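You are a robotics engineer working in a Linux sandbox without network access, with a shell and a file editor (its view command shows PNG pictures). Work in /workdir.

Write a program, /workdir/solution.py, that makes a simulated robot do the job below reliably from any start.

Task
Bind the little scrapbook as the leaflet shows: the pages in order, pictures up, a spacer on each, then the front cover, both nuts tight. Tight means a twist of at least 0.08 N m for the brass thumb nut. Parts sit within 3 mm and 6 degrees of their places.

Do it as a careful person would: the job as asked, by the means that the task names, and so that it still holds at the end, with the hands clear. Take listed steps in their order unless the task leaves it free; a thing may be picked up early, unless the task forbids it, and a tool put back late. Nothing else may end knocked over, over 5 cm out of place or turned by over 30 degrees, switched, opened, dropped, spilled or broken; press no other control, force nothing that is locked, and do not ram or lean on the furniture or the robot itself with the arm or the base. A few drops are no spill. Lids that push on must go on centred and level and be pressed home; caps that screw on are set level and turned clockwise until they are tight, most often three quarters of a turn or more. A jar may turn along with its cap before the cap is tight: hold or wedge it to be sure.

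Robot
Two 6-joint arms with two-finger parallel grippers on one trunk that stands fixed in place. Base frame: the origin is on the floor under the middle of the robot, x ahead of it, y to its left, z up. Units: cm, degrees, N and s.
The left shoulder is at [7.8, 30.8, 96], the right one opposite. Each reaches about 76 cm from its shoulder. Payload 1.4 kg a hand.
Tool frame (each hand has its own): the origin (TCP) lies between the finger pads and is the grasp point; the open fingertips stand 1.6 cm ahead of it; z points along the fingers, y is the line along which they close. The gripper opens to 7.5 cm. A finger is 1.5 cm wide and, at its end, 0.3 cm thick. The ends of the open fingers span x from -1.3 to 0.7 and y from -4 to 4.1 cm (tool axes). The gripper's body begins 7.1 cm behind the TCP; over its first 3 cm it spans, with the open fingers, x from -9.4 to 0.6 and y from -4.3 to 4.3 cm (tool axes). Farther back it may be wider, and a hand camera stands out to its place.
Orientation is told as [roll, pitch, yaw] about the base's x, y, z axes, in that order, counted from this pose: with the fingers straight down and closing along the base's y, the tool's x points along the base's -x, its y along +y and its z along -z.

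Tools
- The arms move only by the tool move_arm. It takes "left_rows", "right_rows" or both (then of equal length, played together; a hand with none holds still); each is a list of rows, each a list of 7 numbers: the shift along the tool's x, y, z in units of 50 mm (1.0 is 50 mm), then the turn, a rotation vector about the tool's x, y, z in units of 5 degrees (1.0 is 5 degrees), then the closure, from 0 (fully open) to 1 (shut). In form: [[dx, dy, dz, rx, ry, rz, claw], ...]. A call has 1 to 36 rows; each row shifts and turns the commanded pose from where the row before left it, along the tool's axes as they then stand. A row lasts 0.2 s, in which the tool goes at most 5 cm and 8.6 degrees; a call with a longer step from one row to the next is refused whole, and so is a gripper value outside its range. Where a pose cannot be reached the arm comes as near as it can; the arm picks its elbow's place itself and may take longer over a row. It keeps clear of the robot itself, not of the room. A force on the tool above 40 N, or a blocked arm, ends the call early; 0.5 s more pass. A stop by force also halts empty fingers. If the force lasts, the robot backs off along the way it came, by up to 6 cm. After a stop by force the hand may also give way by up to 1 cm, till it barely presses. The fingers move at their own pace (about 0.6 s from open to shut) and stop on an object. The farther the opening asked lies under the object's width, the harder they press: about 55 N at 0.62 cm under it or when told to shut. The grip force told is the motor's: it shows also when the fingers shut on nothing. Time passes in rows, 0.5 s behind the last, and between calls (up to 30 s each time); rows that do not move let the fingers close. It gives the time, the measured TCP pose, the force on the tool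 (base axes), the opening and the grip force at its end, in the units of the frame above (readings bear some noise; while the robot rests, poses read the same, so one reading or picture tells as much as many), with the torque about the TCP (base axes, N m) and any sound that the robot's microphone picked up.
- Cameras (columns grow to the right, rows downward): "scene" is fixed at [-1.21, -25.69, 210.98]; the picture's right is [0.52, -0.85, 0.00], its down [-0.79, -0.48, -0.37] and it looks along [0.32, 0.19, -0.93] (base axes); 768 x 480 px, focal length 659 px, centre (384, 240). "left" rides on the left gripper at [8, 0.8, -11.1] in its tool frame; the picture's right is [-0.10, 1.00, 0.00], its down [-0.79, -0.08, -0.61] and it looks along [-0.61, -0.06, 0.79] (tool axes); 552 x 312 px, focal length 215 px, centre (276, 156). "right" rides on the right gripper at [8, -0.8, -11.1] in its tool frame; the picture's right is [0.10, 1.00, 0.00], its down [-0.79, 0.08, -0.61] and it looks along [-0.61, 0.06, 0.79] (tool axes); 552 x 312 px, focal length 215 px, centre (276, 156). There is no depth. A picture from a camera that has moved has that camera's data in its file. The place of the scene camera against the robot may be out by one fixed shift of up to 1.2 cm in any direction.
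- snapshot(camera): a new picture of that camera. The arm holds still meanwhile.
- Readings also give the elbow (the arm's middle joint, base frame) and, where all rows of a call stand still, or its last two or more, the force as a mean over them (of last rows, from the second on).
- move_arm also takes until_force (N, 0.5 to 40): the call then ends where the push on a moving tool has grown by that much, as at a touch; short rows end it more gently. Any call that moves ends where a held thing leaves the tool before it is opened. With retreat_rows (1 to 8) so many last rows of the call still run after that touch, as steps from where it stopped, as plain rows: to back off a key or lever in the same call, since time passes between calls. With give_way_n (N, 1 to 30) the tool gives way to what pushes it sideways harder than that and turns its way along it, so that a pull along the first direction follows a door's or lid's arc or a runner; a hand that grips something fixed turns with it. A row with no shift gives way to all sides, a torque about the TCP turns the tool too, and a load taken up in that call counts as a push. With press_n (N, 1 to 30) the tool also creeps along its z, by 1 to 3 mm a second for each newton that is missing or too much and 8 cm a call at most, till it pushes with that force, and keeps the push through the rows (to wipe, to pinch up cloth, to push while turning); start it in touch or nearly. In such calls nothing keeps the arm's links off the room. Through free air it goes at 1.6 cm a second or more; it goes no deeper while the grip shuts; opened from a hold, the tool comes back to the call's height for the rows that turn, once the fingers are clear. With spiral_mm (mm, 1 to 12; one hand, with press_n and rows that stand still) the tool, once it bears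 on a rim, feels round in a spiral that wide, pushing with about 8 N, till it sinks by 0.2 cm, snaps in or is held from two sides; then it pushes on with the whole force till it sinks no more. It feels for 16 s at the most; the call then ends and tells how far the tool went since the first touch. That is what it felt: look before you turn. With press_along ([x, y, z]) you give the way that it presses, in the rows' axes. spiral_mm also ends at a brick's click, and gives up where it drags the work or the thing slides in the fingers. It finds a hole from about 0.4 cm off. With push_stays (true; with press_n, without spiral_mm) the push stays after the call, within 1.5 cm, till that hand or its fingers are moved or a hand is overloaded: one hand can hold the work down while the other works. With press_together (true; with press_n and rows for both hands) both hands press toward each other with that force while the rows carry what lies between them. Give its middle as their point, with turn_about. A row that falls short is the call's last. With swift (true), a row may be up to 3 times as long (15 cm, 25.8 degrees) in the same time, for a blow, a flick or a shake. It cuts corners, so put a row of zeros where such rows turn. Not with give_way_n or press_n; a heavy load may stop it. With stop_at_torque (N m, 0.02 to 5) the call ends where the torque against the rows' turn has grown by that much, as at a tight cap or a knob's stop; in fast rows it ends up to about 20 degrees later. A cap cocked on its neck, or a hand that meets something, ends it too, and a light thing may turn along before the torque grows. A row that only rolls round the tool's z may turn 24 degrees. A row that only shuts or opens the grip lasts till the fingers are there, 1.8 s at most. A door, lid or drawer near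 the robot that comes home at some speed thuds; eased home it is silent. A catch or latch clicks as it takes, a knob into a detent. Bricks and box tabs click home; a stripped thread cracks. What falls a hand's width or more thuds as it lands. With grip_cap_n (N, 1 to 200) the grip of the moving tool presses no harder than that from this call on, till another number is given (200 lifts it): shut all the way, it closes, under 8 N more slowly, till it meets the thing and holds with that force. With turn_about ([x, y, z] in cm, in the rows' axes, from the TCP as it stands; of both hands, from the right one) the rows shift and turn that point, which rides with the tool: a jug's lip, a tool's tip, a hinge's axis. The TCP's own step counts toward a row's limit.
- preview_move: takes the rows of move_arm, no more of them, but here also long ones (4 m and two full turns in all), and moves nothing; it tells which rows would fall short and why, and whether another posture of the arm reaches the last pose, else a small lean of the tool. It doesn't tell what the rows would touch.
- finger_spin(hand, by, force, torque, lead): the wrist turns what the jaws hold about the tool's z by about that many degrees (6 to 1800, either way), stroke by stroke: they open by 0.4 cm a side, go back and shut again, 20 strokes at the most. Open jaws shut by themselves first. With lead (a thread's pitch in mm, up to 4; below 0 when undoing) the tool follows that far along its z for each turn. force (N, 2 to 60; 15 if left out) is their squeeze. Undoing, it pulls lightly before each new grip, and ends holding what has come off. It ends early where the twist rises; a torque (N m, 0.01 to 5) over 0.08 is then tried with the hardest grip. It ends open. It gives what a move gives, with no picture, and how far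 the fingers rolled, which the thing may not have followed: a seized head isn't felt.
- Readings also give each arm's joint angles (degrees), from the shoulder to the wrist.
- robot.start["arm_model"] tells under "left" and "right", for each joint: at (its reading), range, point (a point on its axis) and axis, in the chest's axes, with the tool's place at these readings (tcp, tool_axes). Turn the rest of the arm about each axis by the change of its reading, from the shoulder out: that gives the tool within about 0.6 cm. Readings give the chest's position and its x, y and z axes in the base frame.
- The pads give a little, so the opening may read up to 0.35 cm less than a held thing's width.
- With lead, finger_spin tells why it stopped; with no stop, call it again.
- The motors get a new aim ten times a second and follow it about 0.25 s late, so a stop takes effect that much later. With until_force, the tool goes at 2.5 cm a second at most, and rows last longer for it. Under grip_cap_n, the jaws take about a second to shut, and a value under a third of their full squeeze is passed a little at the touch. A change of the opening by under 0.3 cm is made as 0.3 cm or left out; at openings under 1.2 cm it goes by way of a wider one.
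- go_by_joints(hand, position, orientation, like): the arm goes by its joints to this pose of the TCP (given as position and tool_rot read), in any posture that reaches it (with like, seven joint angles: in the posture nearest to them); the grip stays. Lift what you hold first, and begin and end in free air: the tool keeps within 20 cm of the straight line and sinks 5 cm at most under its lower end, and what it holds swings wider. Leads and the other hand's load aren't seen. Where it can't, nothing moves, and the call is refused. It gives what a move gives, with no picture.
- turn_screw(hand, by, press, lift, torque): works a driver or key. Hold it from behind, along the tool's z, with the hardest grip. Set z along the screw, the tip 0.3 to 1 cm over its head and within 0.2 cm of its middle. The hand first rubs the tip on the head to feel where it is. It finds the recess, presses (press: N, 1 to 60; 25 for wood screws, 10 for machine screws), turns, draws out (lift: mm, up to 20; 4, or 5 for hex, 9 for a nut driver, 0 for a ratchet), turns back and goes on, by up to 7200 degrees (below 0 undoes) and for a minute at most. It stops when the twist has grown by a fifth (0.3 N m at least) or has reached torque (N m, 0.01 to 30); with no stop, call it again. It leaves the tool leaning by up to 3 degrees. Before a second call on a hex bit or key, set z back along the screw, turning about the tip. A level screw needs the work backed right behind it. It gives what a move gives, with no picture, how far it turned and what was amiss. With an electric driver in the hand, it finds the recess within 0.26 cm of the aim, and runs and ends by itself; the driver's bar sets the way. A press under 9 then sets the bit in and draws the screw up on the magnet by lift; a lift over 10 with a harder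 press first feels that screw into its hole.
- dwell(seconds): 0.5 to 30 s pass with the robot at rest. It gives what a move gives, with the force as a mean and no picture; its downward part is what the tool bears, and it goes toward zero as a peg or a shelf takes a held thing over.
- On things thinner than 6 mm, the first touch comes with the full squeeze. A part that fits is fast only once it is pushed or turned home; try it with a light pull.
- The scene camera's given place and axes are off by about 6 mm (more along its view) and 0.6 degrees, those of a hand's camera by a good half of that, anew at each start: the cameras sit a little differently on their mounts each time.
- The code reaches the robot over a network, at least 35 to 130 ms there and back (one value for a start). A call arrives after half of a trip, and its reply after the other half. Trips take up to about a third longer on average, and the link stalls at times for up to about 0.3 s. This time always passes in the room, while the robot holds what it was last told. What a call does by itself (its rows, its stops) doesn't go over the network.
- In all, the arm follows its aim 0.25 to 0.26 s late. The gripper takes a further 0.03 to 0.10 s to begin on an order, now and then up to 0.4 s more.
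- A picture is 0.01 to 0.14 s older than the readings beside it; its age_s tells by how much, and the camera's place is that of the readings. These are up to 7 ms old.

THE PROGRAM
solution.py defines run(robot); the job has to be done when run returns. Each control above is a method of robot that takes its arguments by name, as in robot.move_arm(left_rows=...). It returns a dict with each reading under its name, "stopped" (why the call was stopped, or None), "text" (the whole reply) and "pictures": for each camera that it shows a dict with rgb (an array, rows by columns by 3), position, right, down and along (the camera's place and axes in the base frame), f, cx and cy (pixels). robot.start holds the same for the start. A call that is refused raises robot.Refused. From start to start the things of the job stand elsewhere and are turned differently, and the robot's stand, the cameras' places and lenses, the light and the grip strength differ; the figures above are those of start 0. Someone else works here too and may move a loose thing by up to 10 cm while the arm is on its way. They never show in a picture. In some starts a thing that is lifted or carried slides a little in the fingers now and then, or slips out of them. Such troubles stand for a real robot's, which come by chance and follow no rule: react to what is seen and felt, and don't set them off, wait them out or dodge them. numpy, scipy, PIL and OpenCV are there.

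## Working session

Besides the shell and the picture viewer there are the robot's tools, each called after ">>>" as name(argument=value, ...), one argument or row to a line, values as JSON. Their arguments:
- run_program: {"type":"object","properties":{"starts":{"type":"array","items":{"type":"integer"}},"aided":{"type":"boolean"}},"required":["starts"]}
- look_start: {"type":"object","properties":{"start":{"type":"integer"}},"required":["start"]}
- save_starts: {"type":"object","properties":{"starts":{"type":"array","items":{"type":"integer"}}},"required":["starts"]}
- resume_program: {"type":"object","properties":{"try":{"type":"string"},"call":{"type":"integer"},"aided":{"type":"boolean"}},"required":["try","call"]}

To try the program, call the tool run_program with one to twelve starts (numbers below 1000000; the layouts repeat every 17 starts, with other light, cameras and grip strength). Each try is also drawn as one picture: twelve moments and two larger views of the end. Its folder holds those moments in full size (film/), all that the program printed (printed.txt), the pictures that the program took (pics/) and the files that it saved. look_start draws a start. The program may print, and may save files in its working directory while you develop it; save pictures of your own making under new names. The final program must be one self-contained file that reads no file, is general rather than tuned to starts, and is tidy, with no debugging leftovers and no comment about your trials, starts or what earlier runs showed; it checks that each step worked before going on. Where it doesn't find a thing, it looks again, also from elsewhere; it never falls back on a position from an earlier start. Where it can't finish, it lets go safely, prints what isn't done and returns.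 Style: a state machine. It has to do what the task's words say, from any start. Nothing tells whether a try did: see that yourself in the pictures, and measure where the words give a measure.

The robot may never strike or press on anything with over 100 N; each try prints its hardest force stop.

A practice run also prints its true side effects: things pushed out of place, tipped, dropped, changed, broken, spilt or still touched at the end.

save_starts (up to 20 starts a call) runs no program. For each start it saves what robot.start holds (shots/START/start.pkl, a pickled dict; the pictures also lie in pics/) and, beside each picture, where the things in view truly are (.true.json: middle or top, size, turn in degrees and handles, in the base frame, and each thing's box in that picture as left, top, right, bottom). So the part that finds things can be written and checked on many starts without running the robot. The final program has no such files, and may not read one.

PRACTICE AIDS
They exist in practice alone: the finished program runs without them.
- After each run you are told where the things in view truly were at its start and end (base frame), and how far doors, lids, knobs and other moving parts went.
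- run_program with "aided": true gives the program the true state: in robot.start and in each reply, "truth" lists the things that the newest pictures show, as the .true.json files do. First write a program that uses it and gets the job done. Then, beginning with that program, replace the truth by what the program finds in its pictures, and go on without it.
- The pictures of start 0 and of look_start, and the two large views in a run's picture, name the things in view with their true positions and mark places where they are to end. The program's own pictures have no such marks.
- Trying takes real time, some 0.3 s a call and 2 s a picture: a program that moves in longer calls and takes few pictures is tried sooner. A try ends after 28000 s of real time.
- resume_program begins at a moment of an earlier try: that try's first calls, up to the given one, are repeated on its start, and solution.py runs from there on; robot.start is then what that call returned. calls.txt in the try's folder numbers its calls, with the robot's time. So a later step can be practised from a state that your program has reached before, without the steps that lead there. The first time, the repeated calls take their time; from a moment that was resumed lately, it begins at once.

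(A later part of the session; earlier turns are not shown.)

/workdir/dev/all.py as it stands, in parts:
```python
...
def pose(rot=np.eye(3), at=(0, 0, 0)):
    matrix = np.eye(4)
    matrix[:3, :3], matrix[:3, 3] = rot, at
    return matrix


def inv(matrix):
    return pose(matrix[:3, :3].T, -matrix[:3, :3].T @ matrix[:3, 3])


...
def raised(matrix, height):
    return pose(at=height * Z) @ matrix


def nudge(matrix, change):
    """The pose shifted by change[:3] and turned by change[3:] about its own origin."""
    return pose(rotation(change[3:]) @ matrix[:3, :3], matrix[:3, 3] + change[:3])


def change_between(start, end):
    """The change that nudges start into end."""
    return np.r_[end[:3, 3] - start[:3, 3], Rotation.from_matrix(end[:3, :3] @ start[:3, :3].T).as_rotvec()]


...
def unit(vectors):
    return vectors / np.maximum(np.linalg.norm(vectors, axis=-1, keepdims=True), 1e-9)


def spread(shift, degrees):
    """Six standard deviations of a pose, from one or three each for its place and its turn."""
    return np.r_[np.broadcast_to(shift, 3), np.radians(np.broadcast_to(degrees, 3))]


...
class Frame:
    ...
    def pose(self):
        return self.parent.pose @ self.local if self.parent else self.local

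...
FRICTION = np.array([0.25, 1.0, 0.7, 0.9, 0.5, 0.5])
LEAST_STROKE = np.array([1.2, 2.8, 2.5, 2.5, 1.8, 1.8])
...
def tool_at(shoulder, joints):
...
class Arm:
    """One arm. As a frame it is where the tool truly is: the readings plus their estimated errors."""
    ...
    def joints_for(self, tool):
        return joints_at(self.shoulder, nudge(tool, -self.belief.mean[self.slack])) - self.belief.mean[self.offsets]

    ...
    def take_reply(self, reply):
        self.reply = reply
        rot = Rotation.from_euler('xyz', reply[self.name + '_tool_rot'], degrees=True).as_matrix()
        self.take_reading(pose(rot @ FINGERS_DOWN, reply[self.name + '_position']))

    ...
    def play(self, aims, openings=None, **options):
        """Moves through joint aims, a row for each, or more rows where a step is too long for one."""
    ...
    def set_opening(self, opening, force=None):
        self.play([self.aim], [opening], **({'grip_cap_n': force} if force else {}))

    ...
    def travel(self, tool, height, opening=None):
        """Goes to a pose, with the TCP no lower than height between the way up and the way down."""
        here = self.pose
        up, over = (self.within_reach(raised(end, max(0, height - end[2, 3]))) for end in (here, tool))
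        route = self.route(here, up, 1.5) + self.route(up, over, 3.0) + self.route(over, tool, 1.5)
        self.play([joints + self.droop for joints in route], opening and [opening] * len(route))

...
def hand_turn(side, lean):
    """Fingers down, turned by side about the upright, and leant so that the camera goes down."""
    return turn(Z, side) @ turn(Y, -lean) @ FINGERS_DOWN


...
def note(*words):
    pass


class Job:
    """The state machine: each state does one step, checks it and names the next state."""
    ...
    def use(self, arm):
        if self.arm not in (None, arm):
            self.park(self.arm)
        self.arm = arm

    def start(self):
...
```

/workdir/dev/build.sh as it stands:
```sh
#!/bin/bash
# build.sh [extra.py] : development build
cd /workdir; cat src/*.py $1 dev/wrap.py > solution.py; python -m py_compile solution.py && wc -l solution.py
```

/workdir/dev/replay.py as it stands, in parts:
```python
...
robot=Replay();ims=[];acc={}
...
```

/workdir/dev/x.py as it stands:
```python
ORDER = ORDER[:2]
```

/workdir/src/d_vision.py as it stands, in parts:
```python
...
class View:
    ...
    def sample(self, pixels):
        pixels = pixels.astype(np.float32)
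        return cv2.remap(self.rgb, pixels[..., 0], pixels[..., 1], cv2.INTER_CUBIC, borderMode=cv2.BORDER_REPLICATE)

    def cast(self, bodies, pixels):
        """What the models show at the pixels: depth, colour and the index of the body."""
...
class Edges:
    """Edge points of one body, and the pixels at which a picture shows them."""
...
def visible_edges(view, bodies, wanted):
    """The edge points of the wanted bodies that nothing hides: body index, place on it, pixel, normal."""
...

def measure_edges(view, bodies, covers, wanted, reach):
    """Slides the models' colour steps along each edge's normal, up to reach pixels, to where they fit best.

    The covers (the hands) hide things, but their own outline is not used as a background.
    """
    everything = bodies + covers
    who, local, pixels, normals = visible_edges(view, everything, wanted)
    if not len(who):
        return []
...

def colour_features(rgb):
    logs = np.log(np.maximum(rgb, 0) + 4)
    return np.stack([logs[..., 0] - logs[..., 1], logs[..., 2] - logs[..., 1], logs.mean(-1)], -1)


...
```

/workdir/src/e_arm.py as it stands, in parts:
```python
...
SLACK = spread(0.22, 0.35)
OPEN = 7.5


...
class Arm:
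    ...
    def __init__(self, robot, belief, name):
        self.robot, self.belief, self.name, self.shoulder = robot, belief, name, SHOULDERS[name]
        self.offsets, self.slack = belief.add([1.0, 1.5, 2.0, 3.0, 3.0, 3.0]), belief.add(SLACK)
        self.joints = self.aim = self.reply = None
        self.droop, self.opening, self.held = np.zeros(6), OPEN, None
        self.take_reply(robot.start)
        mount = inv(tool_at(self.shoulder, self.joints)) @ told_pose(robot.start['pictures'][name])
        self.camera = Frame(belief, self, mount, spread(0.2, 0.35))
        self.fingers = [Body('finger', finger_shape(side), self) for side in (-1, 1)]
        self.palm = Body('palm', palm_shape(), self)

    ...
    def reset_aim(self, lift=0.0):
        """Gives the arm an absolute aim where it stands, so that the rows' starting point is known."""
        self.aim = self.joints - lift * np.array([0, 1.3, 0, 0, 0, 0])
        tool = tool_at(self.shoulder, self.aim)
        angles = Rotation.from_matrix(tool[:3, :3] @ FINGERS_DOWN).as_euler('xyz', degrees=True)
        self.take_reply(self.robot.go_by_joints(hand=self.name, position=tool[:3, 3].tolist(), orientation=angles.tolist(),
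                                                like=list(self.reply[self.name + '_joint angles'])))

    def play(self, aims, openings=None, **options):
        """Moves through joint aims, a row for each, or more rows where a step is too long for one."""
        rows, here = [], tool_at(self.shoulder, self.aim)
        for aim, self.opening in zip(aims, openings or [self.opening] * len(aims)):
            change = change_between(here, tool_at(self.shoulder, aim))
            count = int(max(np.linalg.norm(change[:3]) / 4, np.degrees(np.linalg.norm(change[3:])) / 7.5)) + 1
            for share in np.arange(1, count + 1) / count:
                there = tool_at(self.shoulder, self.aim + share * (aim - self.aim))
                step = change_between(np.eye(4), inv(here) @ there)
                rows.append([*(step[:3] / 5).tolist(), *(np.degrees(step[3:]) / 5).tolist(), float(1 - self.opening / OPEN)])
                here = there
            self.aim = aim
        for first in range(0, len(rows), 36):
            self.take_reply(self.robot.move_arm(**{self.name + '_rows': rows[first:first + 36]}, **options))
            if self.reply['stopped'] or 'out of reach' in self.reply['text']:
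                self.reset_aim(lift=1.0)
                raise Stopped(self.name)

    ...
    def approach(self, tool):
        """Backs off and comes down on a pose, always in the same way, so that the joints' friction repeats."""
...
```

View /workdir/v/a.png

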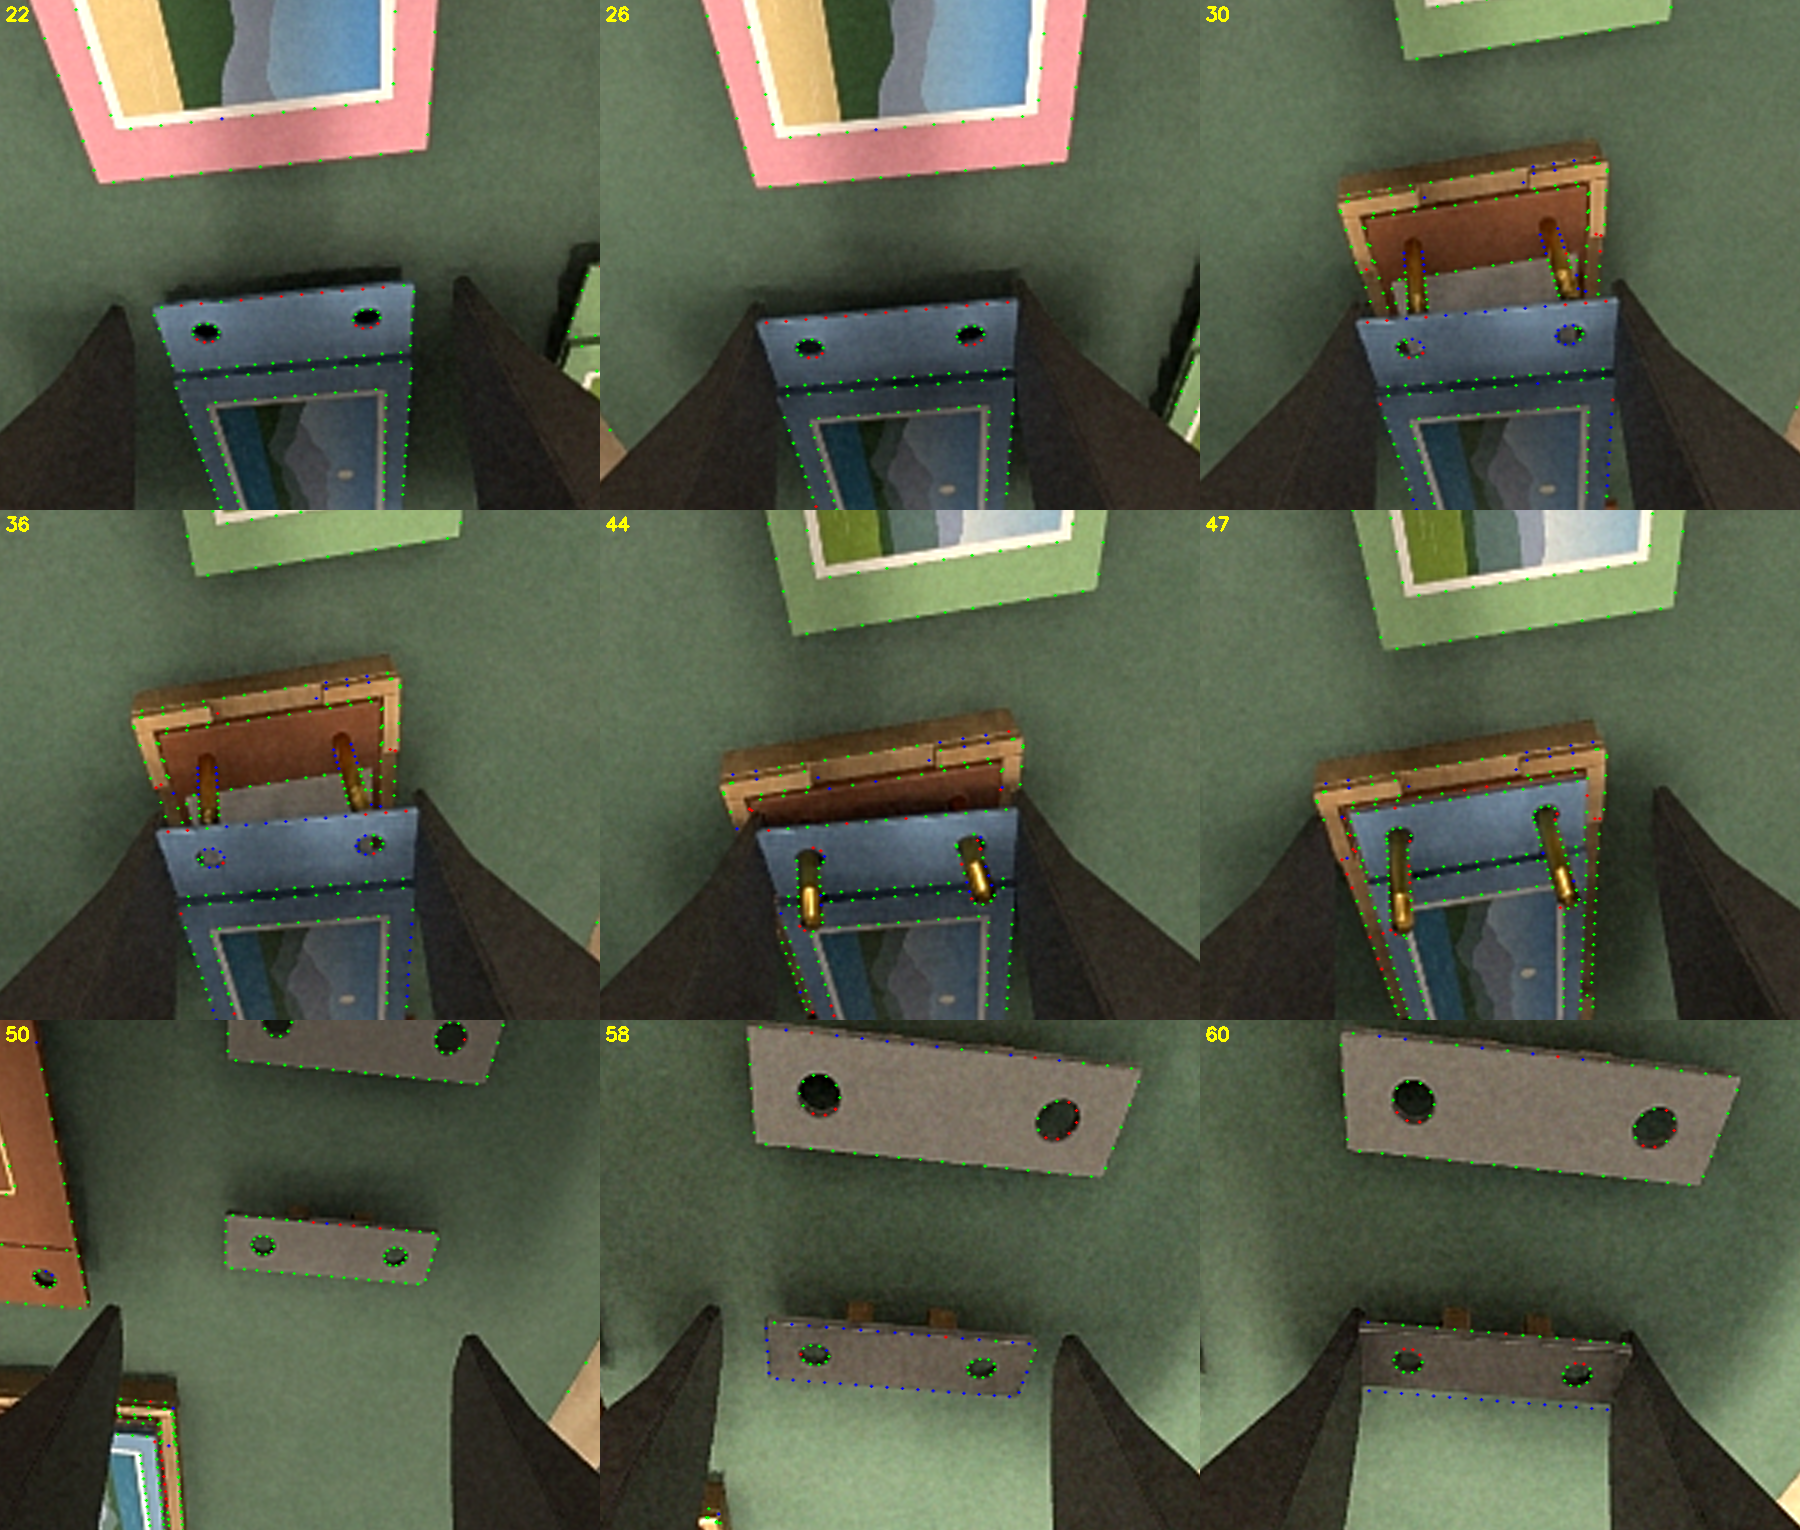

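```bash
cd /workdir; python - <<'E'
s=open('src/d_vision.py').read()
a=s.index("def measure_edges");b=s.index("def colour_features")
s=s[:a]+'''ACROSS = np.arange(-3.75, 4, 0.5)
RUNS = 5


def expected_runs(view, bodies, covers, who, pixels, normals):
    """The runs of one colour that the models show across each edge point, and how far they can be relied on.

    The covers (the hands) hide things, but do not count as a background.
    """
    _, colour, owner = view.cast(bodies + covers, pixels[:, None] + ACROSS[:, None] * normals[:, None])
    colour, owner = colour.reshape(len(who), -1, 3) * view.gain, owner.reshape(len(who), -1)
    own, middle = owner == who[:, None], len(ACROSS) // 2
    colour[(owner >= len(bodies)) & ~own] = np.nan
    steps = np.abs(np.diff(colour, axis=1)).sum(2)
    run = np.cumsum(np.pad(steps != 0, ((0, 0), (1, 0))), axis=1)
    cuts = np.cumsum(np.pad(np.isnan(steps) | ((steps > 0) & ~own[:, 1:] & ~own[:, :-1]), ((0, 0), (1, 0))), axis=1)
    run += RUNS // 2 - run[:, [middle]] + 1
    sure = (cuts == cuts[:, [middle]]) & (run >= 0) & (run < RUNS)
    window = np.clip(1 - 3 * gaussian_filter1d(1.0 - sure, 1.5, axis=1), 0, 1) * np.exp(-0.5 * (ACROSS / 2.6) ** 2)
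    runs = ((run[:, None] == np.arange(RUNS)[:, None]) & sure[:, None])[..., None] * np.nan_to_num(colour)[:, None]
    usable = (steps[:, middle - 1] > 15 * view.gain.mean()) & (window[:, middle - 1:middle + 1].min(1) > 0.6)
    return gaussian_filter1d(runs, 1.5, axis=2, mode='nearest'), window, usable & own[:, middle - 1:middle + 1].any(1)


def measure_edges(view, bodies, covers, wanted, reach):
    """Slides the models' colours along each edge's normal, up to reach pixels, to where they fit best.

    Each run of colour takes its own brightness, as shadows fall unevenly; on brass, brightness is left out.
    """
    who, local, pixels, normals = visible_edges(view, bodies + covers, wanted)
    if not len(who):
        return []
    runs, window, usable = expected_runs(view, bodies, covers, who, pixels, normals)
    if not usable.any():
        return []
    who, local, pixels, normals, runs, window = (array[usable] for array in (who, local, pixels, normals, runs, window))
    shifts = np.arange(-2 * reach, 2 * reach + 1) / 2
    spots = pixels[:, None] + np.arange(ACROSS[0] - reach, ACROSS[-1] + reach + 0.1, 0.5)[:, None] * normals[:, None]
    sideways = (normals @ [[0, 1], [-1, 0]])[:, None]
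    seen = gaussian_filter1d(sum(view.sample(spots + k * sideways) for k in (-0.9, 0, 0.9)) / 3, 0.7, axis=1)
    seen = np.lib.stride_tricks.sliding_window_view(seen, len(ACROSS), axis=1).swapaxes(2, 3)
    glare = np.array([body.shape.shiny * unit(body.shape.colour * view.gain) if body.shape.shiny else 0 * Z
                      for body in bodies + covers])[who, None, None]
    share = (window / window.sum(1, keepdims=True))[:, None, :, None]

    def prepared(profiles):
        profiles = profiles - glare * (profiles * glare).sum(3, keepdims=True)
        level = (profiles * share).sum(2, keepdims=True)
        return ((profiles - 0.75 * level) * np.sqrt(share)).reshape(*profiles.shape[:2], -1), (level ** 2).sum((2, 3))

    (runs, brightness), (seen, level) = prepared(runs), prepared(seen)
    present = (brightness > 1).astype(float)
    link = np.diff(np.eye(RUNS), axis=0) * (present[:, 1:] * present[:, :-1])[..., None]
    stiffness = 0.012 * np.sqrt(brightness).sum(1)[:, None, None] ** 2 * link.swapaxes(1, 2) @ link + 1e-3 * np.eye(RUNS)
    overlap, power = seen @ runs.swapaxes(1, 2), (seen ** 2).sum(2)
    left = power - ((overlap @ np.linalg.inv(runs @ runs.swapaxes(1, 2) + stiffness)) * overlap).sum(2)
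    contrast = np.maximum(power - 0.25 ** 2 * level, 0)
    likeness = (contrast - left) / (contrast + 6 * view.gain.mean() ** 2)
    each, best = np.arange(len(who)), np.clip((likeness - 0.15 * (shifts / reach) ** 2).argmax(1), 1, len(shifts) - 2)
    before, peak, after = (likeness[each, best + k] for k in (-1, 0, 1))
    shift = shifts[best] + 0.5 * np.clip(0.5 * (before - after) / np.minimum(before - 2 * peak + after, -1e-6), -1, 1)
    found, trust = pixels + shift[:, None] * normals, np.clip((peak - 0.4) / 0.4, 0, 1)
    groups = [(body, who == (bodies + covers).index(body)) for body in wanted]
    return [Edges(body, local[mine], normals[mine], found[mine], trust[mine]) for body, mine in groups if mine.sum() >= 8]


'''+s[b:]
open('src/d_vision.py','w').write(s)
E
SRC=1 python dev/replay.py runs/009_start2 "[22,26,30,36,44,47,50,58,60]" "(180,30,380,200)" 3 3
cat > dev/h1.py <<'E'
_pl=Arm.play
def pl(self,aims,*a,**k):
    _pl(self,aims,*a,**k);print(robot.i,'aim',self.aim,'aim-read',self.aim-self.joints,'stroke',aims[-1]-aims[min(1,len(aims)-1)] if len(aims)==8 else '')
Arm.play=pl
E
HOOK=dev/h1.py python dev/replay.py runs/009_start2 "[58]" | sed -n '7,24p'
```

```text
22 [('board', 1.0), ('blue ', 0.98), ('yello', 1.0), ('green', 1.0), ('pink ', 1.0)]
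26 [('board', 1.0), ('blue ', 0.91), ('yello', 1.0), ('green', 1.0), ('pink ', 1.0)]
30 [('board', 1.0), ('back', 0.98), ('posts', 0.58), ('blue ', 0.83), ('green', 1.0)]
36 [('board', 1.0), ('back', 0.98), ('posts', 0.5), ('blue ', 0.82), ('green', 1.0)]
44 [('board', 1.0), ('back', 0.92), ('posts', 0.79), ('blue ', 0.93), ('green', 1.0)]
47 [('board', 1.0), ('back', 0.93), ('posts', 0.93), ('blue ', 1.0), ('green', 1.0)]
50 [('board', 1.0), ('back', 0.99), ('blue ', 1.0), ('front', 1.0), ('space', 1.0), ('space', 1.0)]
58 [('board', 1.0), ('back', 1.0), ('front', 1.0), ('space', 0.98), ('space', 0.69)]
60 [('board', 1.0), ('back', 1.0), ('front', 1.0), ('space', 1.0), ('space', 0.85)]
12 aim [ 0.25 23.1  85.16 62.35 -1.26 -1.8 ] aim-read [-0.27 -1.41  1.09 -0.79 -0.26 -0.4 ] stroke [-20.53  -6.83  10.26  -6.43  -1.42  -0.69]
14 aim [-13.36  -3.74 115.84  53.54   0.74  13.95] aim-read [-0.46 -0.87  0.49 -0.72  0.77  0.8 ] stroke 
15 aim [-22.43  35.76  97.81  43.66 -13.51 -68.54] aim-read [-0.26  0.67  0.71 -0.7  -0.46 -0.12] stroke 
17 aim [-22.14  40.53  99.25  38.98 -13.75 -68.41] aim-read [ 0.18  0.83  0.11 -0.3   0.33  0.35] stroke [ 1.2   2.8   2.5  -3.63  1.8   1.8 ]
19 aim [-21.88  40.34  98.67  39.5  -13.9  -68.59] aim-read [ 0.24  0.78  0.29 -0.35  0.46  0.5 ] stroke [ 1.2   2.8   2.5  -3.63  1.8   1.8 ]
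21 aim [-21.88  42.09  99.38  37.05 -13.9  -68.59] aim-read [ 0.21  0.69  0.44 -0.48  0.49  0.46] stroke 
23 aim [-21.88  42.09  99.38  37.05 -13.9  -68.59] aim-read [ 0.12  0.52 -0.01  0.05  0.21  0.36] stroke 
25 aim [-21.88  39.58  98.36  40.58 -13.9  -68.59] aim-read [ 0.07 -0.95 -0.81  0.65  0.22  0.39] stroke 
27 aim [-35.21  63.86  42.97  64.3   -8.99 -56.01] aim-read [-0.14  0.75  0.65 -0.81  0.5   0.12] stroke 
29 aim [-35.2   66.02  44.36  61.39  -7.58 -55.58] aim-read [ 0.15  1.17 -0.23 -0.24  0.56  0.23] stroke [ 1.2   2.8   3.6  -4.09  1.8   1.8 ]
31 aim [-35.13  67.42  41.92  63.02  -7.17 -56.03] aim-read [ 0.13  0.77  0.53 -0.51  0.48  0.47] stroke [ 1.2   2.8   3.84 -4.2   1.8   1.8 ]
33 aim [-35.09  67.1   42.43  62.9   -7.33 -55.79] aim-read [ 0.28  0.82 -0.51  0.1   0.23  0.39] stroke [ 1.2   2.8   3.91 -4.24  1.8   1.8 ]
35 aim [-34.91  67.29  40.98  63.76  -7.8  -56.  ] aim-read [ 0.28  0.25  0.65 -0.71  0.26  0.3 ] stroke [ 1.2   2.8   3.99 -4.27  1.8   1.8 ]
37 aim [-34.91  67.69  42.82  61.52  -7.8  -56.  ] aim-read [ 0.27  0.52  0.89 -1.08  0.29  0.29] stroke 
39 aim [-34.91  68.84  45.55  57.64  -7.8  -56.  ] aim-read [ 0.26  0.78  1.12 -1.33  0.25  0.16] stroke 
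41 aim [-34.91  69.05  45.89  57.09  -7.8  -56.  ] aim-read [ 0.26  1.16  1.08 -1.54  0.28  0.14] stroke 
43 aim [-34.91  69.23  46.18  56.62  -7.8  -56.  ] aim-read [ 0.28  1.14  1.67 -2.24  0.25  0.14] stroke 
45 aim [-34.91  69.23  46.18  56.62  -7.8  -56.  ] aim-read [ 0.18  1.51  1.24 -0.65 -0.64  0.13] stroke 
```

View /workdir/v/a.png

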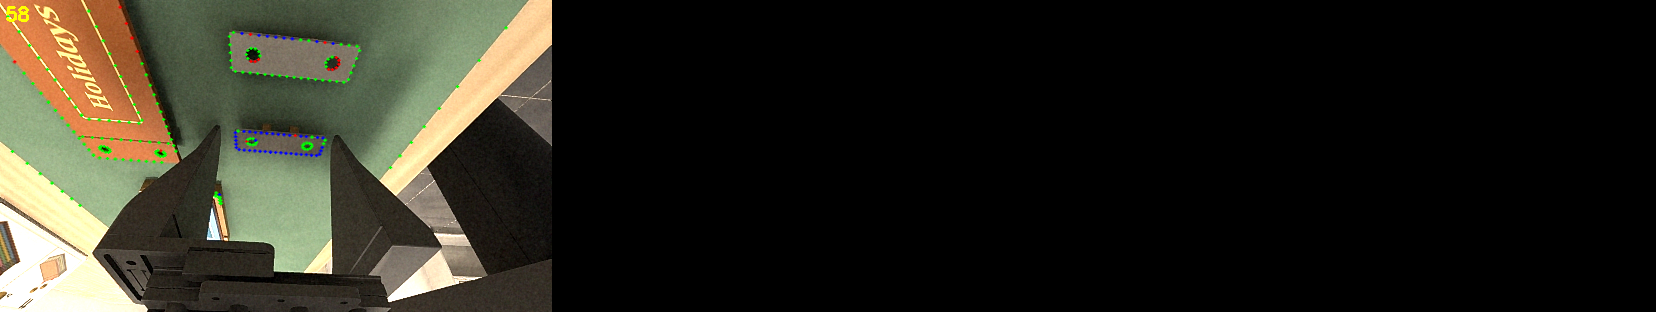

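```bash
cd /workdir; cat > dev/x.py <<'E'
def run(robot):
    job = Job(robot); job.start(); rng = np.random.default_rng(1)
    for arm, tool in ((job.scene.arms[0], pose(hand_turn(-90, 16), (49.5, 0, 84))), (job.scene.arms[1], pose(hand_turn(90, 16), (49.5, -2, 84)))):
        job.use(arm); arm.travel(tool, 88)
        goal = arm.joints_for(tool); stroke = goal - arm.joints_for(raised(tool, 2.0)); way = np.where(stroke < -0.05, -1, 1)
        stroke = way * np.maximum(np.abs(stroke), LEAST_STROKE); note(goal, stroke)
        F = way * FRICTION
        modes = dict(
            A=[-s * stroke for s in (.5, 1, 1, .8, .6, .4, .2, 0)],
            B=[-s * stroke for s in (.7, 1.4, 2, 2, *np.linspace(1.8, 0, 10))],
            C=[-s * stroke for s in (.5, 1, 1, 1, .67, .33, 0)],
            D=[-s * stroke for s in (.5, 1, 1, .8, .6, .4, .2, *[0] * 15)],
            E=[-F + s * F for a in (3, -2.5, 2.1, -1.8, 1.5, -1.3, 1.1, -.9, .7, 0) for s in (a, a)],
            F=[-s * stroke for s in (.5, 1, 1, *np.linspace(1, 0, 18))],
            G=[-s * stroke for s in (.7, 1.4, 2, 2, *(2 * np.linspace(1, 0, 11) ** 2))],
            H=[-s * stroke for s in (.7, 1.4, 2, 2, 1.6, 1.2, .8, .4, 0)],
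            I=[-s * stroke for s in (.5, 1, 1, 1, 1, 0)],
        )
        for name, steps in modes.items():
            E = []; C = []
            for k in range(9):
                aim = goal + rng.uniform(-.3, .3, 6) * (.3, 1, 1, 1, 1, 1)
                arm.play([aim + s for s in steps])
                E.append(aim - arm.joints); C.append(tool_at(arm.shoulder, arm.joints)[:3, 3] - tool_at(arm.shoulder, aim)[:3, 3])
            note(arm.name, name, 'mean', np.mean(E[1:], 0), 'sd', np.std(E[1:], 0), 'cart sd', np.std(C[1:], 0))
        arm.play([goal - stroke, goal - stroke, goal]); note('step', arm.aim - arm.joints)
        for k in range(2): arm.take_reply(robot.dwell(seconds=5)); note('dwell', arm.aim - arm.joints)
        for w in (5, 7.5): arm.set_opening(w); note('open', arm.aim - arm.joints)
E
dev/build.sh dev/x.py
```

```text
1241 solution.py
```

>>> run_program(
  starts=[2],
)

```text
start 2: the program ran to its end; ended at 586 s after 179 calls; force stops 0; side effects: none; picture: runs/010_start2/film.png
truly, at the start (base frame, cm): blue scrapbook page middle [42.0, 10.0, 75.7], turned -90.0 degrees; grey spacer strip middle [41.5, -18.5, 75.5], turned -90.0 degrees; yellow scrapbook page middle [51.2, 24.5, 75.7], turned -90.0 degrees; grey spacer strip middle [41.5, -24.0, 75.5], turned -90.0 degrees; green scrapbook page middle [51.2, 10.0, 75.7], turned -90.0 degrees; grey spacer strip middle [41.5, -29.5, 75.5], turned -90.0 degrees; pink scrapbook page middle [42.0, 24.5, 75.7], turned -90.0 degrees; grey spacer strip middle [41.5, -35.0, 75.5], turned -90.0 degrees; scrapbook front middle [51.2, -21.6, 75.6], turned -90.0 degrees; brass thumb nut middle [51.2, -32.5, 74.9], turned -90.0 degrees; brass thumb nut middle [51.2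, -37.5, 74.9], turned -90.0 degrees; green craft board middle [47.0, -5.0, 74.6], turned -90.0 degrees; scrapbook back middle [49.5, -5.1, 77.1], turned -90.0 degrees
truly, at the end (base frame, cm): blue scrapbook page middle [42.0, 10.0, 75.7], turned -90.0 degrees; grey spacer strip middle [41.5, -18.5, 75.5], turned -90.0 degrees; yellow scrapbook page middle [51.2, 24.5, 75.7], turned -90.0 degrees; grey spacer strip middle [41.5, -24.0, 75.5], turned -90.0 degrees; green scrapbook page middle [51.2, 10.0, 75.7], turned -90.0 degrees; grey spacer strip middle [41.5, -29.5, 75.5], turned -90.0 degrees; pink scrapbook page middle [42.0, 24.5, 75.7], turned -90.0 degrees; grey spacer strip middle [41.5, -35.0, 75.5], turned -90.0 degrees; scrapbook front middle [51.2, -21.6, 75.6], turned -90.0 degrees; brass thumb nut middle [51.2, -32.5, 74.9], turned -90.0 degrees; brass thumb nut middle [51.2, -37.5, 74.9], turned -90.0 degrees; scrapbook back middle [49.5, -5.1, 77.1], turned -90.0 degrees; green craft board middle [47.0, -5.0, 74.6], turned -90.0 degrees; scrapbook leaflet middle [81.0, -3.6, 86.8], turned -97.0 degrees; orange t-shirt middle [61.1, 53.7, 77.3], its own corners (two of the hem, then the upper outer ends) [[53.8, 53.7, 73.6], [61.0, 55.1, 73.6], [66.4, 44.4, 73.6], [56.2, 62.1, 73.6]], the middle of its top edge [69.0, 52.7, 74.2], 19% lying open
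real 308 sim 585.9 calls 180
```

```bash
cd /workdir; tail -n +5 $(ls -d runs/* | tail -1)/notes.txt
```

```text
5 10s [-34.28 67.24 31.38 72.21 -13.16 -54.66] [1.20 -3.27 11.11 -7.84 1.80 1.80]
14 30s left A mean [-0.07 -0.99 0.02 -0.48 0.64 0.57] sd [0.08 0.42 0.74 0.46 0.11 0.12] cart sd [0.08 0.07 0.26]
23 60s left B mean [-0.05 -0.90 -0.07 -0.32 0.67 0.45] sd [0.05 0.31 0.58 0.32 0.11 0.09] cart sd [0.06 0.06 0.20]
32 78s left C mean [-0.07 -1.31 0.28 -0.53 0.63 0.46] sd [0.09 0.56 1.23 0.66 0.10 0.08] cart sd [0.13 0.13 0.35]
41 123s left D mean [-0.12 -1.13 0.27 -0.59 0.70 0.47] sd [0.06 0.44 1.08 0.58 0.09 0.09] cart sd [0.10 0.12 0.34]
50 166s left E mean [0.13 -0.68 -0.58 -0.35 0.60 0.43] sd [0.10 0.59 1.51 0.83 0.09 0.10] cart sd [0.11 0.11 0.33]
59 210s left F mean [-0.10 -1.06 -0.20 -0.33 0.40 0.70] sd [0.06 0.61 1.14 0.72 0.12 0.13] cart sd [0.03 0.07 0.15]
68 242s left G mean [0.06 -1.44 0.62 -0.87 0.29 0.73] sd [0.10 0.36 0.76 0.47 0.14 0.18] cart sd [0.05 0.08 0.19]
77 263s left H mean [-0.03 -1.33 0.14 -0.70 0.13 0.65] sd [0.15 0.49 0.67 0.37 0.09 0.17] cart sd [0.08 0.13 0.26]
86 280s left I mean [0.05 -1.28 -0.03 -0.61 0.10 0.54] sd [0.11 0.40 0.87 0.56 0.08 0.12] cart sd [0.10 0.10 0.24]
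87 282s step [0.03 -1.64 2.54 -2.09 0.32 0.72]
88 287s dwell [0.04 -1.61 2.40 -2.11 0.29 0.74]
89 293s dwell [0.03 -1.61 2.39 -2.09 0.28 0.66]
90 294s open [-0.10 -1.02 -0.13 -0.48 0.01 0.74]
91 294s open [0.01 -1.01 1.51 -1.41 0.01 0.67]
93 303s [32.45 61.48 42.55 67.22 13.45 56.52] [1.20 -2.80 5.27 -4.89 1.80 1.80]
102 322s right A mean [0.25 -1.26 0.65 -0.70 0.56 0.50] sd [0.06 0.16 0.56 0.39 0.14 0.18] cart sd [0.09 0.04 0.21]
111 353s right B mean [0.19 -1.19 0.39 -0.57 0.69 0.55] sd [0.10 0.31 0.56 0.31 0.11 0.08] cart sd [0.07 0.09 0.05]
120 371s right C mean [0.25 -1.08 0.43 -0.72 0.62 0.56] sd [0.07 0.18 0.31 0.20 0.07 0.12] cart sd [0.05 0.05 0.10]
129 416s right D mean [0.20 -0.95 0.30 -0.69 0.66 0.62] sd [0.06 0.21 0.52 0.39 0.10 0.15] cart sd [0.06 0.06 0.08]
138 459s right E mean [0.29 -0.76 0.34 -0.89 0.59 0.56] sd [0.05 0.36 0.44 0.30 0.09 0.09] cart sd [0.04 0.06 0.20]
147 502s right F mean [0.40 -0.84 -0.55 0.03 0.88 0.35] sd [0.10 0.18 0.48 0.36 0.17 0.10] cart sd [0.04 0.11 0.10]
156 534s right G mean [0.55 -0.68 -1.34 0.78 0.91 0.33] sd [0.04 0.21 0.42 0.34 0.12 0.04] cart sd [0.06 0.05 0.06]
165 556s right H mean [0.55 -0.57 -1.47 0.86 0.89 0.28] sd [0.05 0.31 0.52 0.30 0.09 0.11] cart sd [0.06 0.04 0.08]
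174 572s right I mean [0.61 -0.62 -1.90 0.92 0.80 0.22] sd [0.08 0.33 0.68 0.48 0.14 0.15] cart sd [0.09 0.07 0.17]
175 573s step [0.69 -0.68 -1.23 0.93 0.69 0.08]
176 578s dwell [0.64 -0.65 -1.27 0.93 0.68 0.03]
177 584s dwell [0.59 -0.61 -1.30 1.01 0.74 0.10]
178 585s open [0.59 -0.58 -1.37 1.05 0.74 0.10]
179 586s open [0.55 -0.66 -1.21 0.93 0.83 0.13]
```

```bash
cd /workdir; python - <<'E'
import pickle,numpy as np
np.set_printoptions(precision=2,suppress=True,linewidth=170)
log=pickle.load(open('runs/010_start2/log.pkl','rb'))
for h,r in (('left',[6,7,8,9,10,11,12,86,87,88,89,90,91]),('right',[95,96,97,98,99,174,175,176,177,178,179])):
    for i in r:
        e=log[i]['res'];print(i,log[i]['name'],e[h+'_position'],e[h+'_tool_rot'],e[h+'_joint angles'],e[h+'_contact_force'])
print(log[90]['args'],log[90]['res']['text'][-500:])
E
```

```text
6 move_arm [49.11, 0.16, 83.02] [-1.7, -15.7, -90.1] [34.1, 68.5, 0.0, 31.1, 72.9, 76.1, -55.3] [4.7, -4.3, 0.0]
7 move_arm [49.26, 0.16, 83.08] [-1.2, -15.8, -90.2] [34.1, 68.0, 0.0, 31.9, 72.1, 76.3, -55.3] [3.3, -1.2, 0.2]
8 move_arm [49.05, 0.03, 83.0] [-1.8, -15.8, -90.2] [34.3, 68.8, 0.0, 30.5, 73.2, 76.0, -55.2] [3.2, -2.2, -0.3]
9 move_arm [49.03, 0.22, 82.76] [-1.8, -15.7, -89.7] [34.1, 67.8, 0.0, 33.0, 71.7, 76.0, -54.9] [4.2, -2.6, -0.7]
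10 move_arm [49.18, 0.12, 83.03] [-1.6, -15.9, -89.8] [34.1, 68.5, 0.0, 30.9, 72.8, 76.0, -54.9] [3.1, -2.2, -0.3]
11 move_arm [48.94, 0.19, 83.03] [-1.9, -15.3, -89.8] [34.3, 68.6, 0.0, 30.7, 73.5, 76.3, -54.9] [2.8, -2.0, -0.6]
12 move_arm [49.24, -0.02, 83.58] [-0.7, -15.9, -90.1] [34.4, 67.3, 0.0, 32.0, 72.1, 76.6, -54.8] [-2.9, 1.8, -0.3]
86 move_arm [49.02, 0.08, 82.67] [-1.7, -15.1, -90.1] [34.5, 69.1, 0.0, 30.6, 73.0, 76.6, -55.0] [-0.7, 1.5, -1.0]
87 move_arm [49.27, 0.05, 83.67] [-1.0, -15.6, -90.5] [34.3, 68.8, 0.0, 28.9, 74.3, 76.6, -55.4] [4.4, -2.4, -0.2]
88 dwell [49.22, 0.08, 83.63] [-1.1, -15.5, -90.5] [34.3, 68.8, 0.0, 29.0, 74.3, 76.6, -55.4] [1.2, -0.4, 0.9]
89 dwell [49.23, 0.09, 83.63] [-1.1, -15.5, -90.4] [34.3, 68.8, 0.0, 29.1, 74.3, 76.6, -55.4] [1.4, -0.4, -0.3]
90 move_arm [49.21, 0.34, 83.03] [-1.2, -15.1, -90.3] [34.2, 68.2, 0.0, 31.6, 72.7, 76.8, -55.4] [1.9, -2.5, 0.6]
91 move_arm [49.35, 0.12, 83.77] [-0.6, -15.5, -90.5] [34.3, 68.1, 0.0, 30.1, 73.5, 76.8, -55.3] [-0.3, 1.1, -0.6]
95 move_arm [49.26, -2.59, 83.1] [1.5, -14.7, 88.5] [32.1, 62.8, 0.0, 41.9, 68.3, 76.9, -55.8] [0.1, 0.4, -0.9]
96 move_arm [49.64, -2.44, 83.48] [0.5, -14.9, 89.4] [32.2, 62.8, 0.0, 41.1, 68.3, 77.2, -56.4] [-0.3, -0.4, 0.0]
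97 move_arm [49.43, -2.56, 83.32] [1.0, -14.9, 88.8] [32.1, 62.4, 0.0, 42.2, 67.9, 77.1, -56.0] [0.0, -0.1, -0.4]
98 move_arm [49.28, -2.49, 82.95] [1.2, -14.8, 88.8] [32.2, 62.6, 0.0, 42.7, 67.5, 77.0, -56.0] [-1.0, -1.2, -0.8]
99 move_arm [49.55, -2.37, 83.42] [0.5, -14.8, 89.1] [32.3, 62.6, 0.0, 41.5, 68.0, 77.4, -56.0] [0.9, 1.7, 0.2]
174 move_arm [49.39, -2.92, 82.18] [1.3, -14.9, 88.8] [31.7, 62.2, 0.0, 45.2, 65.5, 76.8, -56.4] [4.1, 2.6, 0.2]
175 move_arm [49.69, -2.85, 82.86] [0.5, -14.9, 89.0] [31.8, 62.2, 0.0, 43.6, 66.4, 77.3, -56.4] [2.8, 1.7, -0.8]
176 dwell [49.66, -2.82, 82.87] [0.5, -14.9, 89.1] [31.8, 62.2, 0.0, 43.6, 66.4, 77.3, -56.4] [1.8, 1.6, -0.9]
177 dwell [49.67, -2.78, 82.89] [0.4, -14.9, 89.1] [31.8, 62.2, 0.0, 43.6, 66.4, 77.3, -56.4] [2.4, 1.0, -0.3]
178 move_arm [49.66, -2.78, 82.89] [0.4, -14.9, 89.1] [31.9, 62.2, 0.0, 43.6, 66.4, 77.3, -56.4] [2.6, 0.6, 0.1]
179 move_arm [49.65, -2.77, 82.89] [0.4, -14.8, 89.1] [31.9, 62.2, 0.0, 43.6, 66.4, 77.3, -56.4] [2.1, 0.7, -0.4]
{'left_rows': [[0.0, 0.0, 0.0, 0.0, 0.0, 0.0, 0.33333333333333337]]} .11, 105.81]
right_position: [29.9, -36.96, 93.95]
right_tool_rot: [-0.1, -9.6, 0.2]
right_contact_force: [0.4, 0.1, 1.7]
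right_mean force: [-0.01, -0.15, -0.19]
right_wrist_torque: [0.04, 0.0, 0.0]
right_width: 7.5
right_finger_force: 0.1
right_joint angles: [-15.1, -3.8, 0.0, 116.5, 58.0, 87.6, -15.2]
right_elbow: [6.3, -30.12, 122.31]
left joints allow a turn about the tool's z of: [60.0, -10.0]
chest position: [-0.02, 0.0, 96.0]
chest axes: [[1.0, 0.0, 0.0], [0.0, 1.0, 0.0], [0.0, 0.0, 1.0]]
```

```bash
cd /workdir; python - <<'E'
s=open('src/e_arm.py').read()
a=s.index("        rows, here = [], tool_at(self.shoulder, self.aim)");b=s.index("        for first in range(0, len(rows), 36)")
s=s[:a]+'''        rows = []
        for aim, self.opening in zip(aims, openings or [self.opening] * len(aims)):
            change = change_between(self.command, tool_at(self.shoulder, aim))
            count = int(max(np.linalg.norm(change[:3]) / 4, np.degrees(np.linalg.norm(change[3:])) / 7.5)) + 1
            for share in np.arange(1, count + 1) / count:
                step = change_between(np.eye(4), inv(self.command) @ tool_at(self.shoulder, self.aim + share * (aim - self.aim)))
                row = np.round(step / ROW_UNITS, 3)
                self.command = self.command @ nudge(np.eye(4), row * ROW_UNITS)
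                rows.append([*row.tolist(), float(1 - self.opening / OPEN)])
            self.aim = aim
'''+s[b:]
s=s.replace("        tool = tool_at(self.shoulder, self.aim)\n        angles","        self.command = tool = tool_at(self.shoulder, self.aim)\n        angles")
s=s.replace("self.joints = self.aim = self.reply = None","self.joints = self.aim = self.command = self.reply = None")
s=s.replace("OPEN = 7.5\n","ROW_UNITS = spread(5, 5)\nOPEN = 7.5\n")
open('src/e_arm.py','w').write(s)
E
cat > dev/x.py <<'E'
def run(robot):
    job = Job(robot); job.start(); rng = np.random.default_rng(1)
    def J(arm): return np.array(arm.reply[arm.name + '_joint angles'])[[0, 1, 3, 4, 5, 6]]
    arm = job.scene.arms[0]; job.use(arm)
    for x in (49.5, 47, 40):
        tool = pose(hand_turn(-90, 16), (x, 0, 84)); arm.travel(tool, 88); arm.approach(tool); arm.droop *= 0; note('aim', arm.aim, J(arm))
        for k in range(9):
            arm.play([arm.aim] * (1 if k < 6 else 4), [7.5 - 2 * (k % 2) * (k < 3)] * (1 if k < 6 else 4)); note('still', J(arm), np.array(arm.reply['left_position']))
    arm = job.scene.arms[1]; job.use(arm); tool = pose(hand_turn(90, 16), (49.5, -2, 84)); arm.travel(tool, 88)
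    goal = arm.joints_for(tool); stroke = goal - arm.joints_for(raised(tool, 2.0)); way = np.where(stroke < -0.05, -1, 1)
    stroke = way * np.maximum(np.abs(stroke), LEAST_STROKE)
    for name, steps in dict(F=[-s * stroke for s in (.5, 1, 1, *np.linspace(1, 0, 18))], G=[-s * stroke for s in (.7, 1.4, 2, 2, *(2 * np.linspace(1, 0, 11) ** 2))]).items():
        for k in range(10):
            arm.play([goal + s for s in steps]); note(name, J(arm), np.array(arm.reply['right_position']))
E
dev/build.sh dev/x.py
```

```text
1228 solution.py
```

>>> run_program(
  starts=[2],
)

```text
start 2: the program ran to its end; ended at 140 s after 59 calls; force stops 0; side effects: none; picture: runs/011_start2/film.png
truly, at the start (base frame, cm): blue scrapbook page middle [42.0, 10.0, 75.7], turned -90.0 degrees; grey spacer strip middle [41.5, -18.5, 75.5], turned -90.0 degrees; yellow scrapbook page middle [51.2, 24.5, 75.7], turned -90.0 degrees; grey spacer strip middle [41.5, -24.0, 75.5], turned -90.0 degrees; green scrapbook page middle [51.2, 10.0, 75.7], turned -90.0 degrees; grey spacer strip middle [41.5, -29.5, 75.5], turned -90.0 degrees; pink scrapbook page middle [42.0, 24.5, 75.7], turned -90.0 degrees; grey spacer strip middle [41.5, -35.0, 75.5], turned -90.0 degrees; scrapbook front middle [51.2, -21.6, 75.6], turned -90.0 degrees; brass thumb nut middle [51.2, -32.5, 74.9], turned -90.0 degrees; brass thumb nut middle [51.2, -37.5, 74.9], turned -90.0 degrees; green craft board middle [47.0, -5.0, 74.6], turned -90.0 degrees; scrapbook back middle [49.5, -5.1, 77.1], turned -90.0 degrees
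truly, at the end (base frame, cm): blue scrapbook page middle [42.0, 10.0, 75.7], turned -90.0 degrees; grey spacer strip middle [41.5, -18.5, 75.5], turned -90.0 degrees; yellow scrapbook page middle [51.2, 24.5, 75.7], turned -90.0 degrees; grey spacer strip middle [41.5, -24.0, 75.5], turned -90.0 degrees; green scrapbook page middle [51.2, 10.0, 75.7], turned -90.0 degrees; grey spacer strip middle [41.5, -29.5, 75.5], turned -90.0 degrees; pink scrapbook page middle [42.0, 24.5, 75.7], turned -90.0 degrees; grey spacer strip middle [41.5, -35.0, 75.5], turned -90.0 degrees; scrapbook front middle [51.2, -21.6, 75.6], turned -90.0 degrees; brass thumb nut middle [51.2, -32.5, 74.9], turned -90.0 degrees; brass thumb nut middle [51.2, -37.5, 74.9], turned -90.0 degrees; scrapbook back middle [49.5, -5.1, 77.1], turned -90.0 degrees; green craft board middle [47.0, -5.0, 74.6], turned -90.0 degrees; scrapbook leaflet middle [81.0, -3.6, 86.8], turned -97.0 degrees; orange t-shirt middle [61.1, 53.7, 77.3], its own corners (two of the hem, then the upper outer ends) [[53.8, 53.7, 73.6], [61.0, 55.1, 73.6], [66.4, 44.4, 73.6], [56.2, 62.1, 73.6]], the middle of its top edge [69.0, 52.7, 74.2], 19% lying open
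real 77 sim 140.1 calls 60
```

```bash
cd /workdir; tail -n +5 $(ls -d runs/* | tail -1)/notes.txt
```

```text
6 12s aim [-34.03 66.24 32.08 71.31 -12.66 -54.16] [34.10 67.70 30.90 72.20 76.80 -54.50]
7 13s still [34.20 67.70 30.90 72.20 76.80 -54.50] [49.60 0.05 83.73]
8 14s still [34.30 67.70 30.70 72.50 77.10 -54.40] [49.56 -0.01 83.85]
9 15s still [34.20 67.70 30.70 72.40 77.00 -54.40] [49.59 0.09 83.85]
10 16s still [34.20 67.70 30.70 72.40 77.00 -54.40] [49.60 0.09 83.86]
11 16s still [34.20 67.70 30.70 72.40 77.00 -54.40] [49.60 0.09 83.86]
12 17s still [34.20 67.70 30.70 72.40 77.00 -54.40] [49.60 0.09 83.87]
13 19s still [34.20 67.70 30.70 72.40 77.00 -54.40] [49.61 0.09 83.88]
14 20s still [34.20 67.70 30.70 72.40 77.00 -54.40] [49.62 0.10 83.89]
15 21s still [34.20 67.70 30.70 72.40 77.00 -54.40] [49.62 0.10 83.90]
17 25s aim [-35.63 58.29 51.26 61.71 -12.41 -52.54] [35.80 57.80 50.90 62.20 77.20 -52.90]
18 26s still [35.90 57.80 50.90 62.20 77.30 -52.90] [46.96 0.10 83.39]
19 27s still [35.90 57.80 50.90 62.20 77.40 -52.90] [46.99 0.12 83.39]
20 28s still [35.80 57.70 51.00 62.10 77.50 -52.80] [47.02 0.21 83.43]
21 29s still [35.80 57.70 51.00 62.10 77.50 -52.80] [47.02 0.21 83.43]
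22 30s still [35.80 57.70 51.00 62.10 77.50 -52.80] [47.02 0.21 83.43]
23 30s still [35.80 57.70 51.00 62.10 77.50 -52.80] [47.02 0.21 83.43]
24 32s still [35.80 57.70 51.00 62.10 77.50 -52.80] [47.02 0.21 83.42]
25 33s still [35.80 57.70 51.00 62.10 77.50 -52.80] [47.02 0.22 83.42]
26 35s still [35.80 57.70 51.00 62.10 77.50 -52.80] [47.02 0.22 83.41]
28 39s aim [-40.84 42.77 79.40 47.96 -11.49 -47.28] [41.00 41.80 79.10 48.50 77.90 -47.80]
29 40s still [41.00 41.80 79.20 48.50 77.90 -47.80] [39.94 0.09 83.76]
30 41s still [41.00 41.80 79.20 48.40 78.00 -47.30] [39.95 0.08 83.76]
31 42s still [41.00 41.80 79.20 48.40 78.00 -47.30] [39.95 0.09 83.75]
32 43s still [41.00 41.80 79.20 48.40 78.00 -47.30] [39.95 0.09 83.74]
33 44s still [41.00 41.80 79.20 48.40 78.00 -47.30] [39.95 0.10 83.74]
34 44s still [41.00 41.80 79.20 48.40 78.00 -47.30] [39.95 0.10 83.73]
35 46s still [41.00 41.80 79.20 48.40 78.00 -47.30] [39.94 0.11 83.72]
36 47s still [41.00 41.80 79.20 48.40 78.00 -47.30] [39.94 0.12 83.71]
37 48s still [41.00 41.80 79.20 48.40 78.00 -47.30] [39.95 0.15 83.69]
40 61s F [32.20 62.50 42.50 67.30 76.90 -56.20] [49.44 -2.43 83.07]
41 66s F [32.10 62.80 41.80 67.90 76.90 -56.40] [49.52 -2.52 83.17]
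42 71s F [31.90 62.40 42.60 67.50 76.80 -56.60] [49.53 -2.63 83.14]
43 75s F [31.90 62.00 43.40 66.70 76.80 -56.70] [49.57 -2.60 83.12]
44 80s F [31.90 61.90 43.60 66.70 77.00 -56.60] [49.56 -2.66 83.15]
45 85s F [31.80 61.60 43.90 66.60 76.70 -57.00] [49.59 -2.75 83.30]
46 90s F [31.70 61.40 44.30 66.40 76.70 -57.00] [49.60 -2.83 83.26]
47 95s F [31.60 61.60 44.00 66.50 76.60 -57.30] [49.68 -2.82 83.26]
48 100s F [31.60 61.80 43.40 66.80 76.50 -57.40] [49.76 -2.81 83.33]
49 104s F [31.50 61.40 44.20 66.30 76.40 -57.50] [49.79 -2.82 83.36]
50 108s G [31.40 61.60 43.90 66.70 76.50 -57.60] [49.72 -2.98 83.23]
51 112s G [31.40 61.10 44.80 66.10 76.50 -57.50] [49.71 -2.99 83.25]
52 115s G [31.40 61.30 44.40 66.40 76.60 -57.20] [49.68 -3.02 83.31]
53 119s G [31.40 61.40 44.10 66.40 76.20 -57.40] [49.72 -2.83 83.32]
54 122s G [31.30 61.80 43.50 66.90 76.40 -57.50] [49.76 -2.99 83.30]
55 126s G [31.40 61.20 44.60 66.00 76.40 -57.60] [49.76 -2.88 83.32]
56 129s G [31.50 61.30 44.10 66.30 76.60 -57.40] [49.82 -2.87 83.43]
57 133s G [31.40 61.30 44.50 66.20 76.60 -57.30] [49.77 -3.02 83.31]
58 137s G [31.60 61.40 43.90 66.50 76.60 -57.20] [49.76 -2.84 83.43]
59 140s G [31.50 61.60 43.80 66.60 76.30 -57.40] [49.78 -2.83 83.33]
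```

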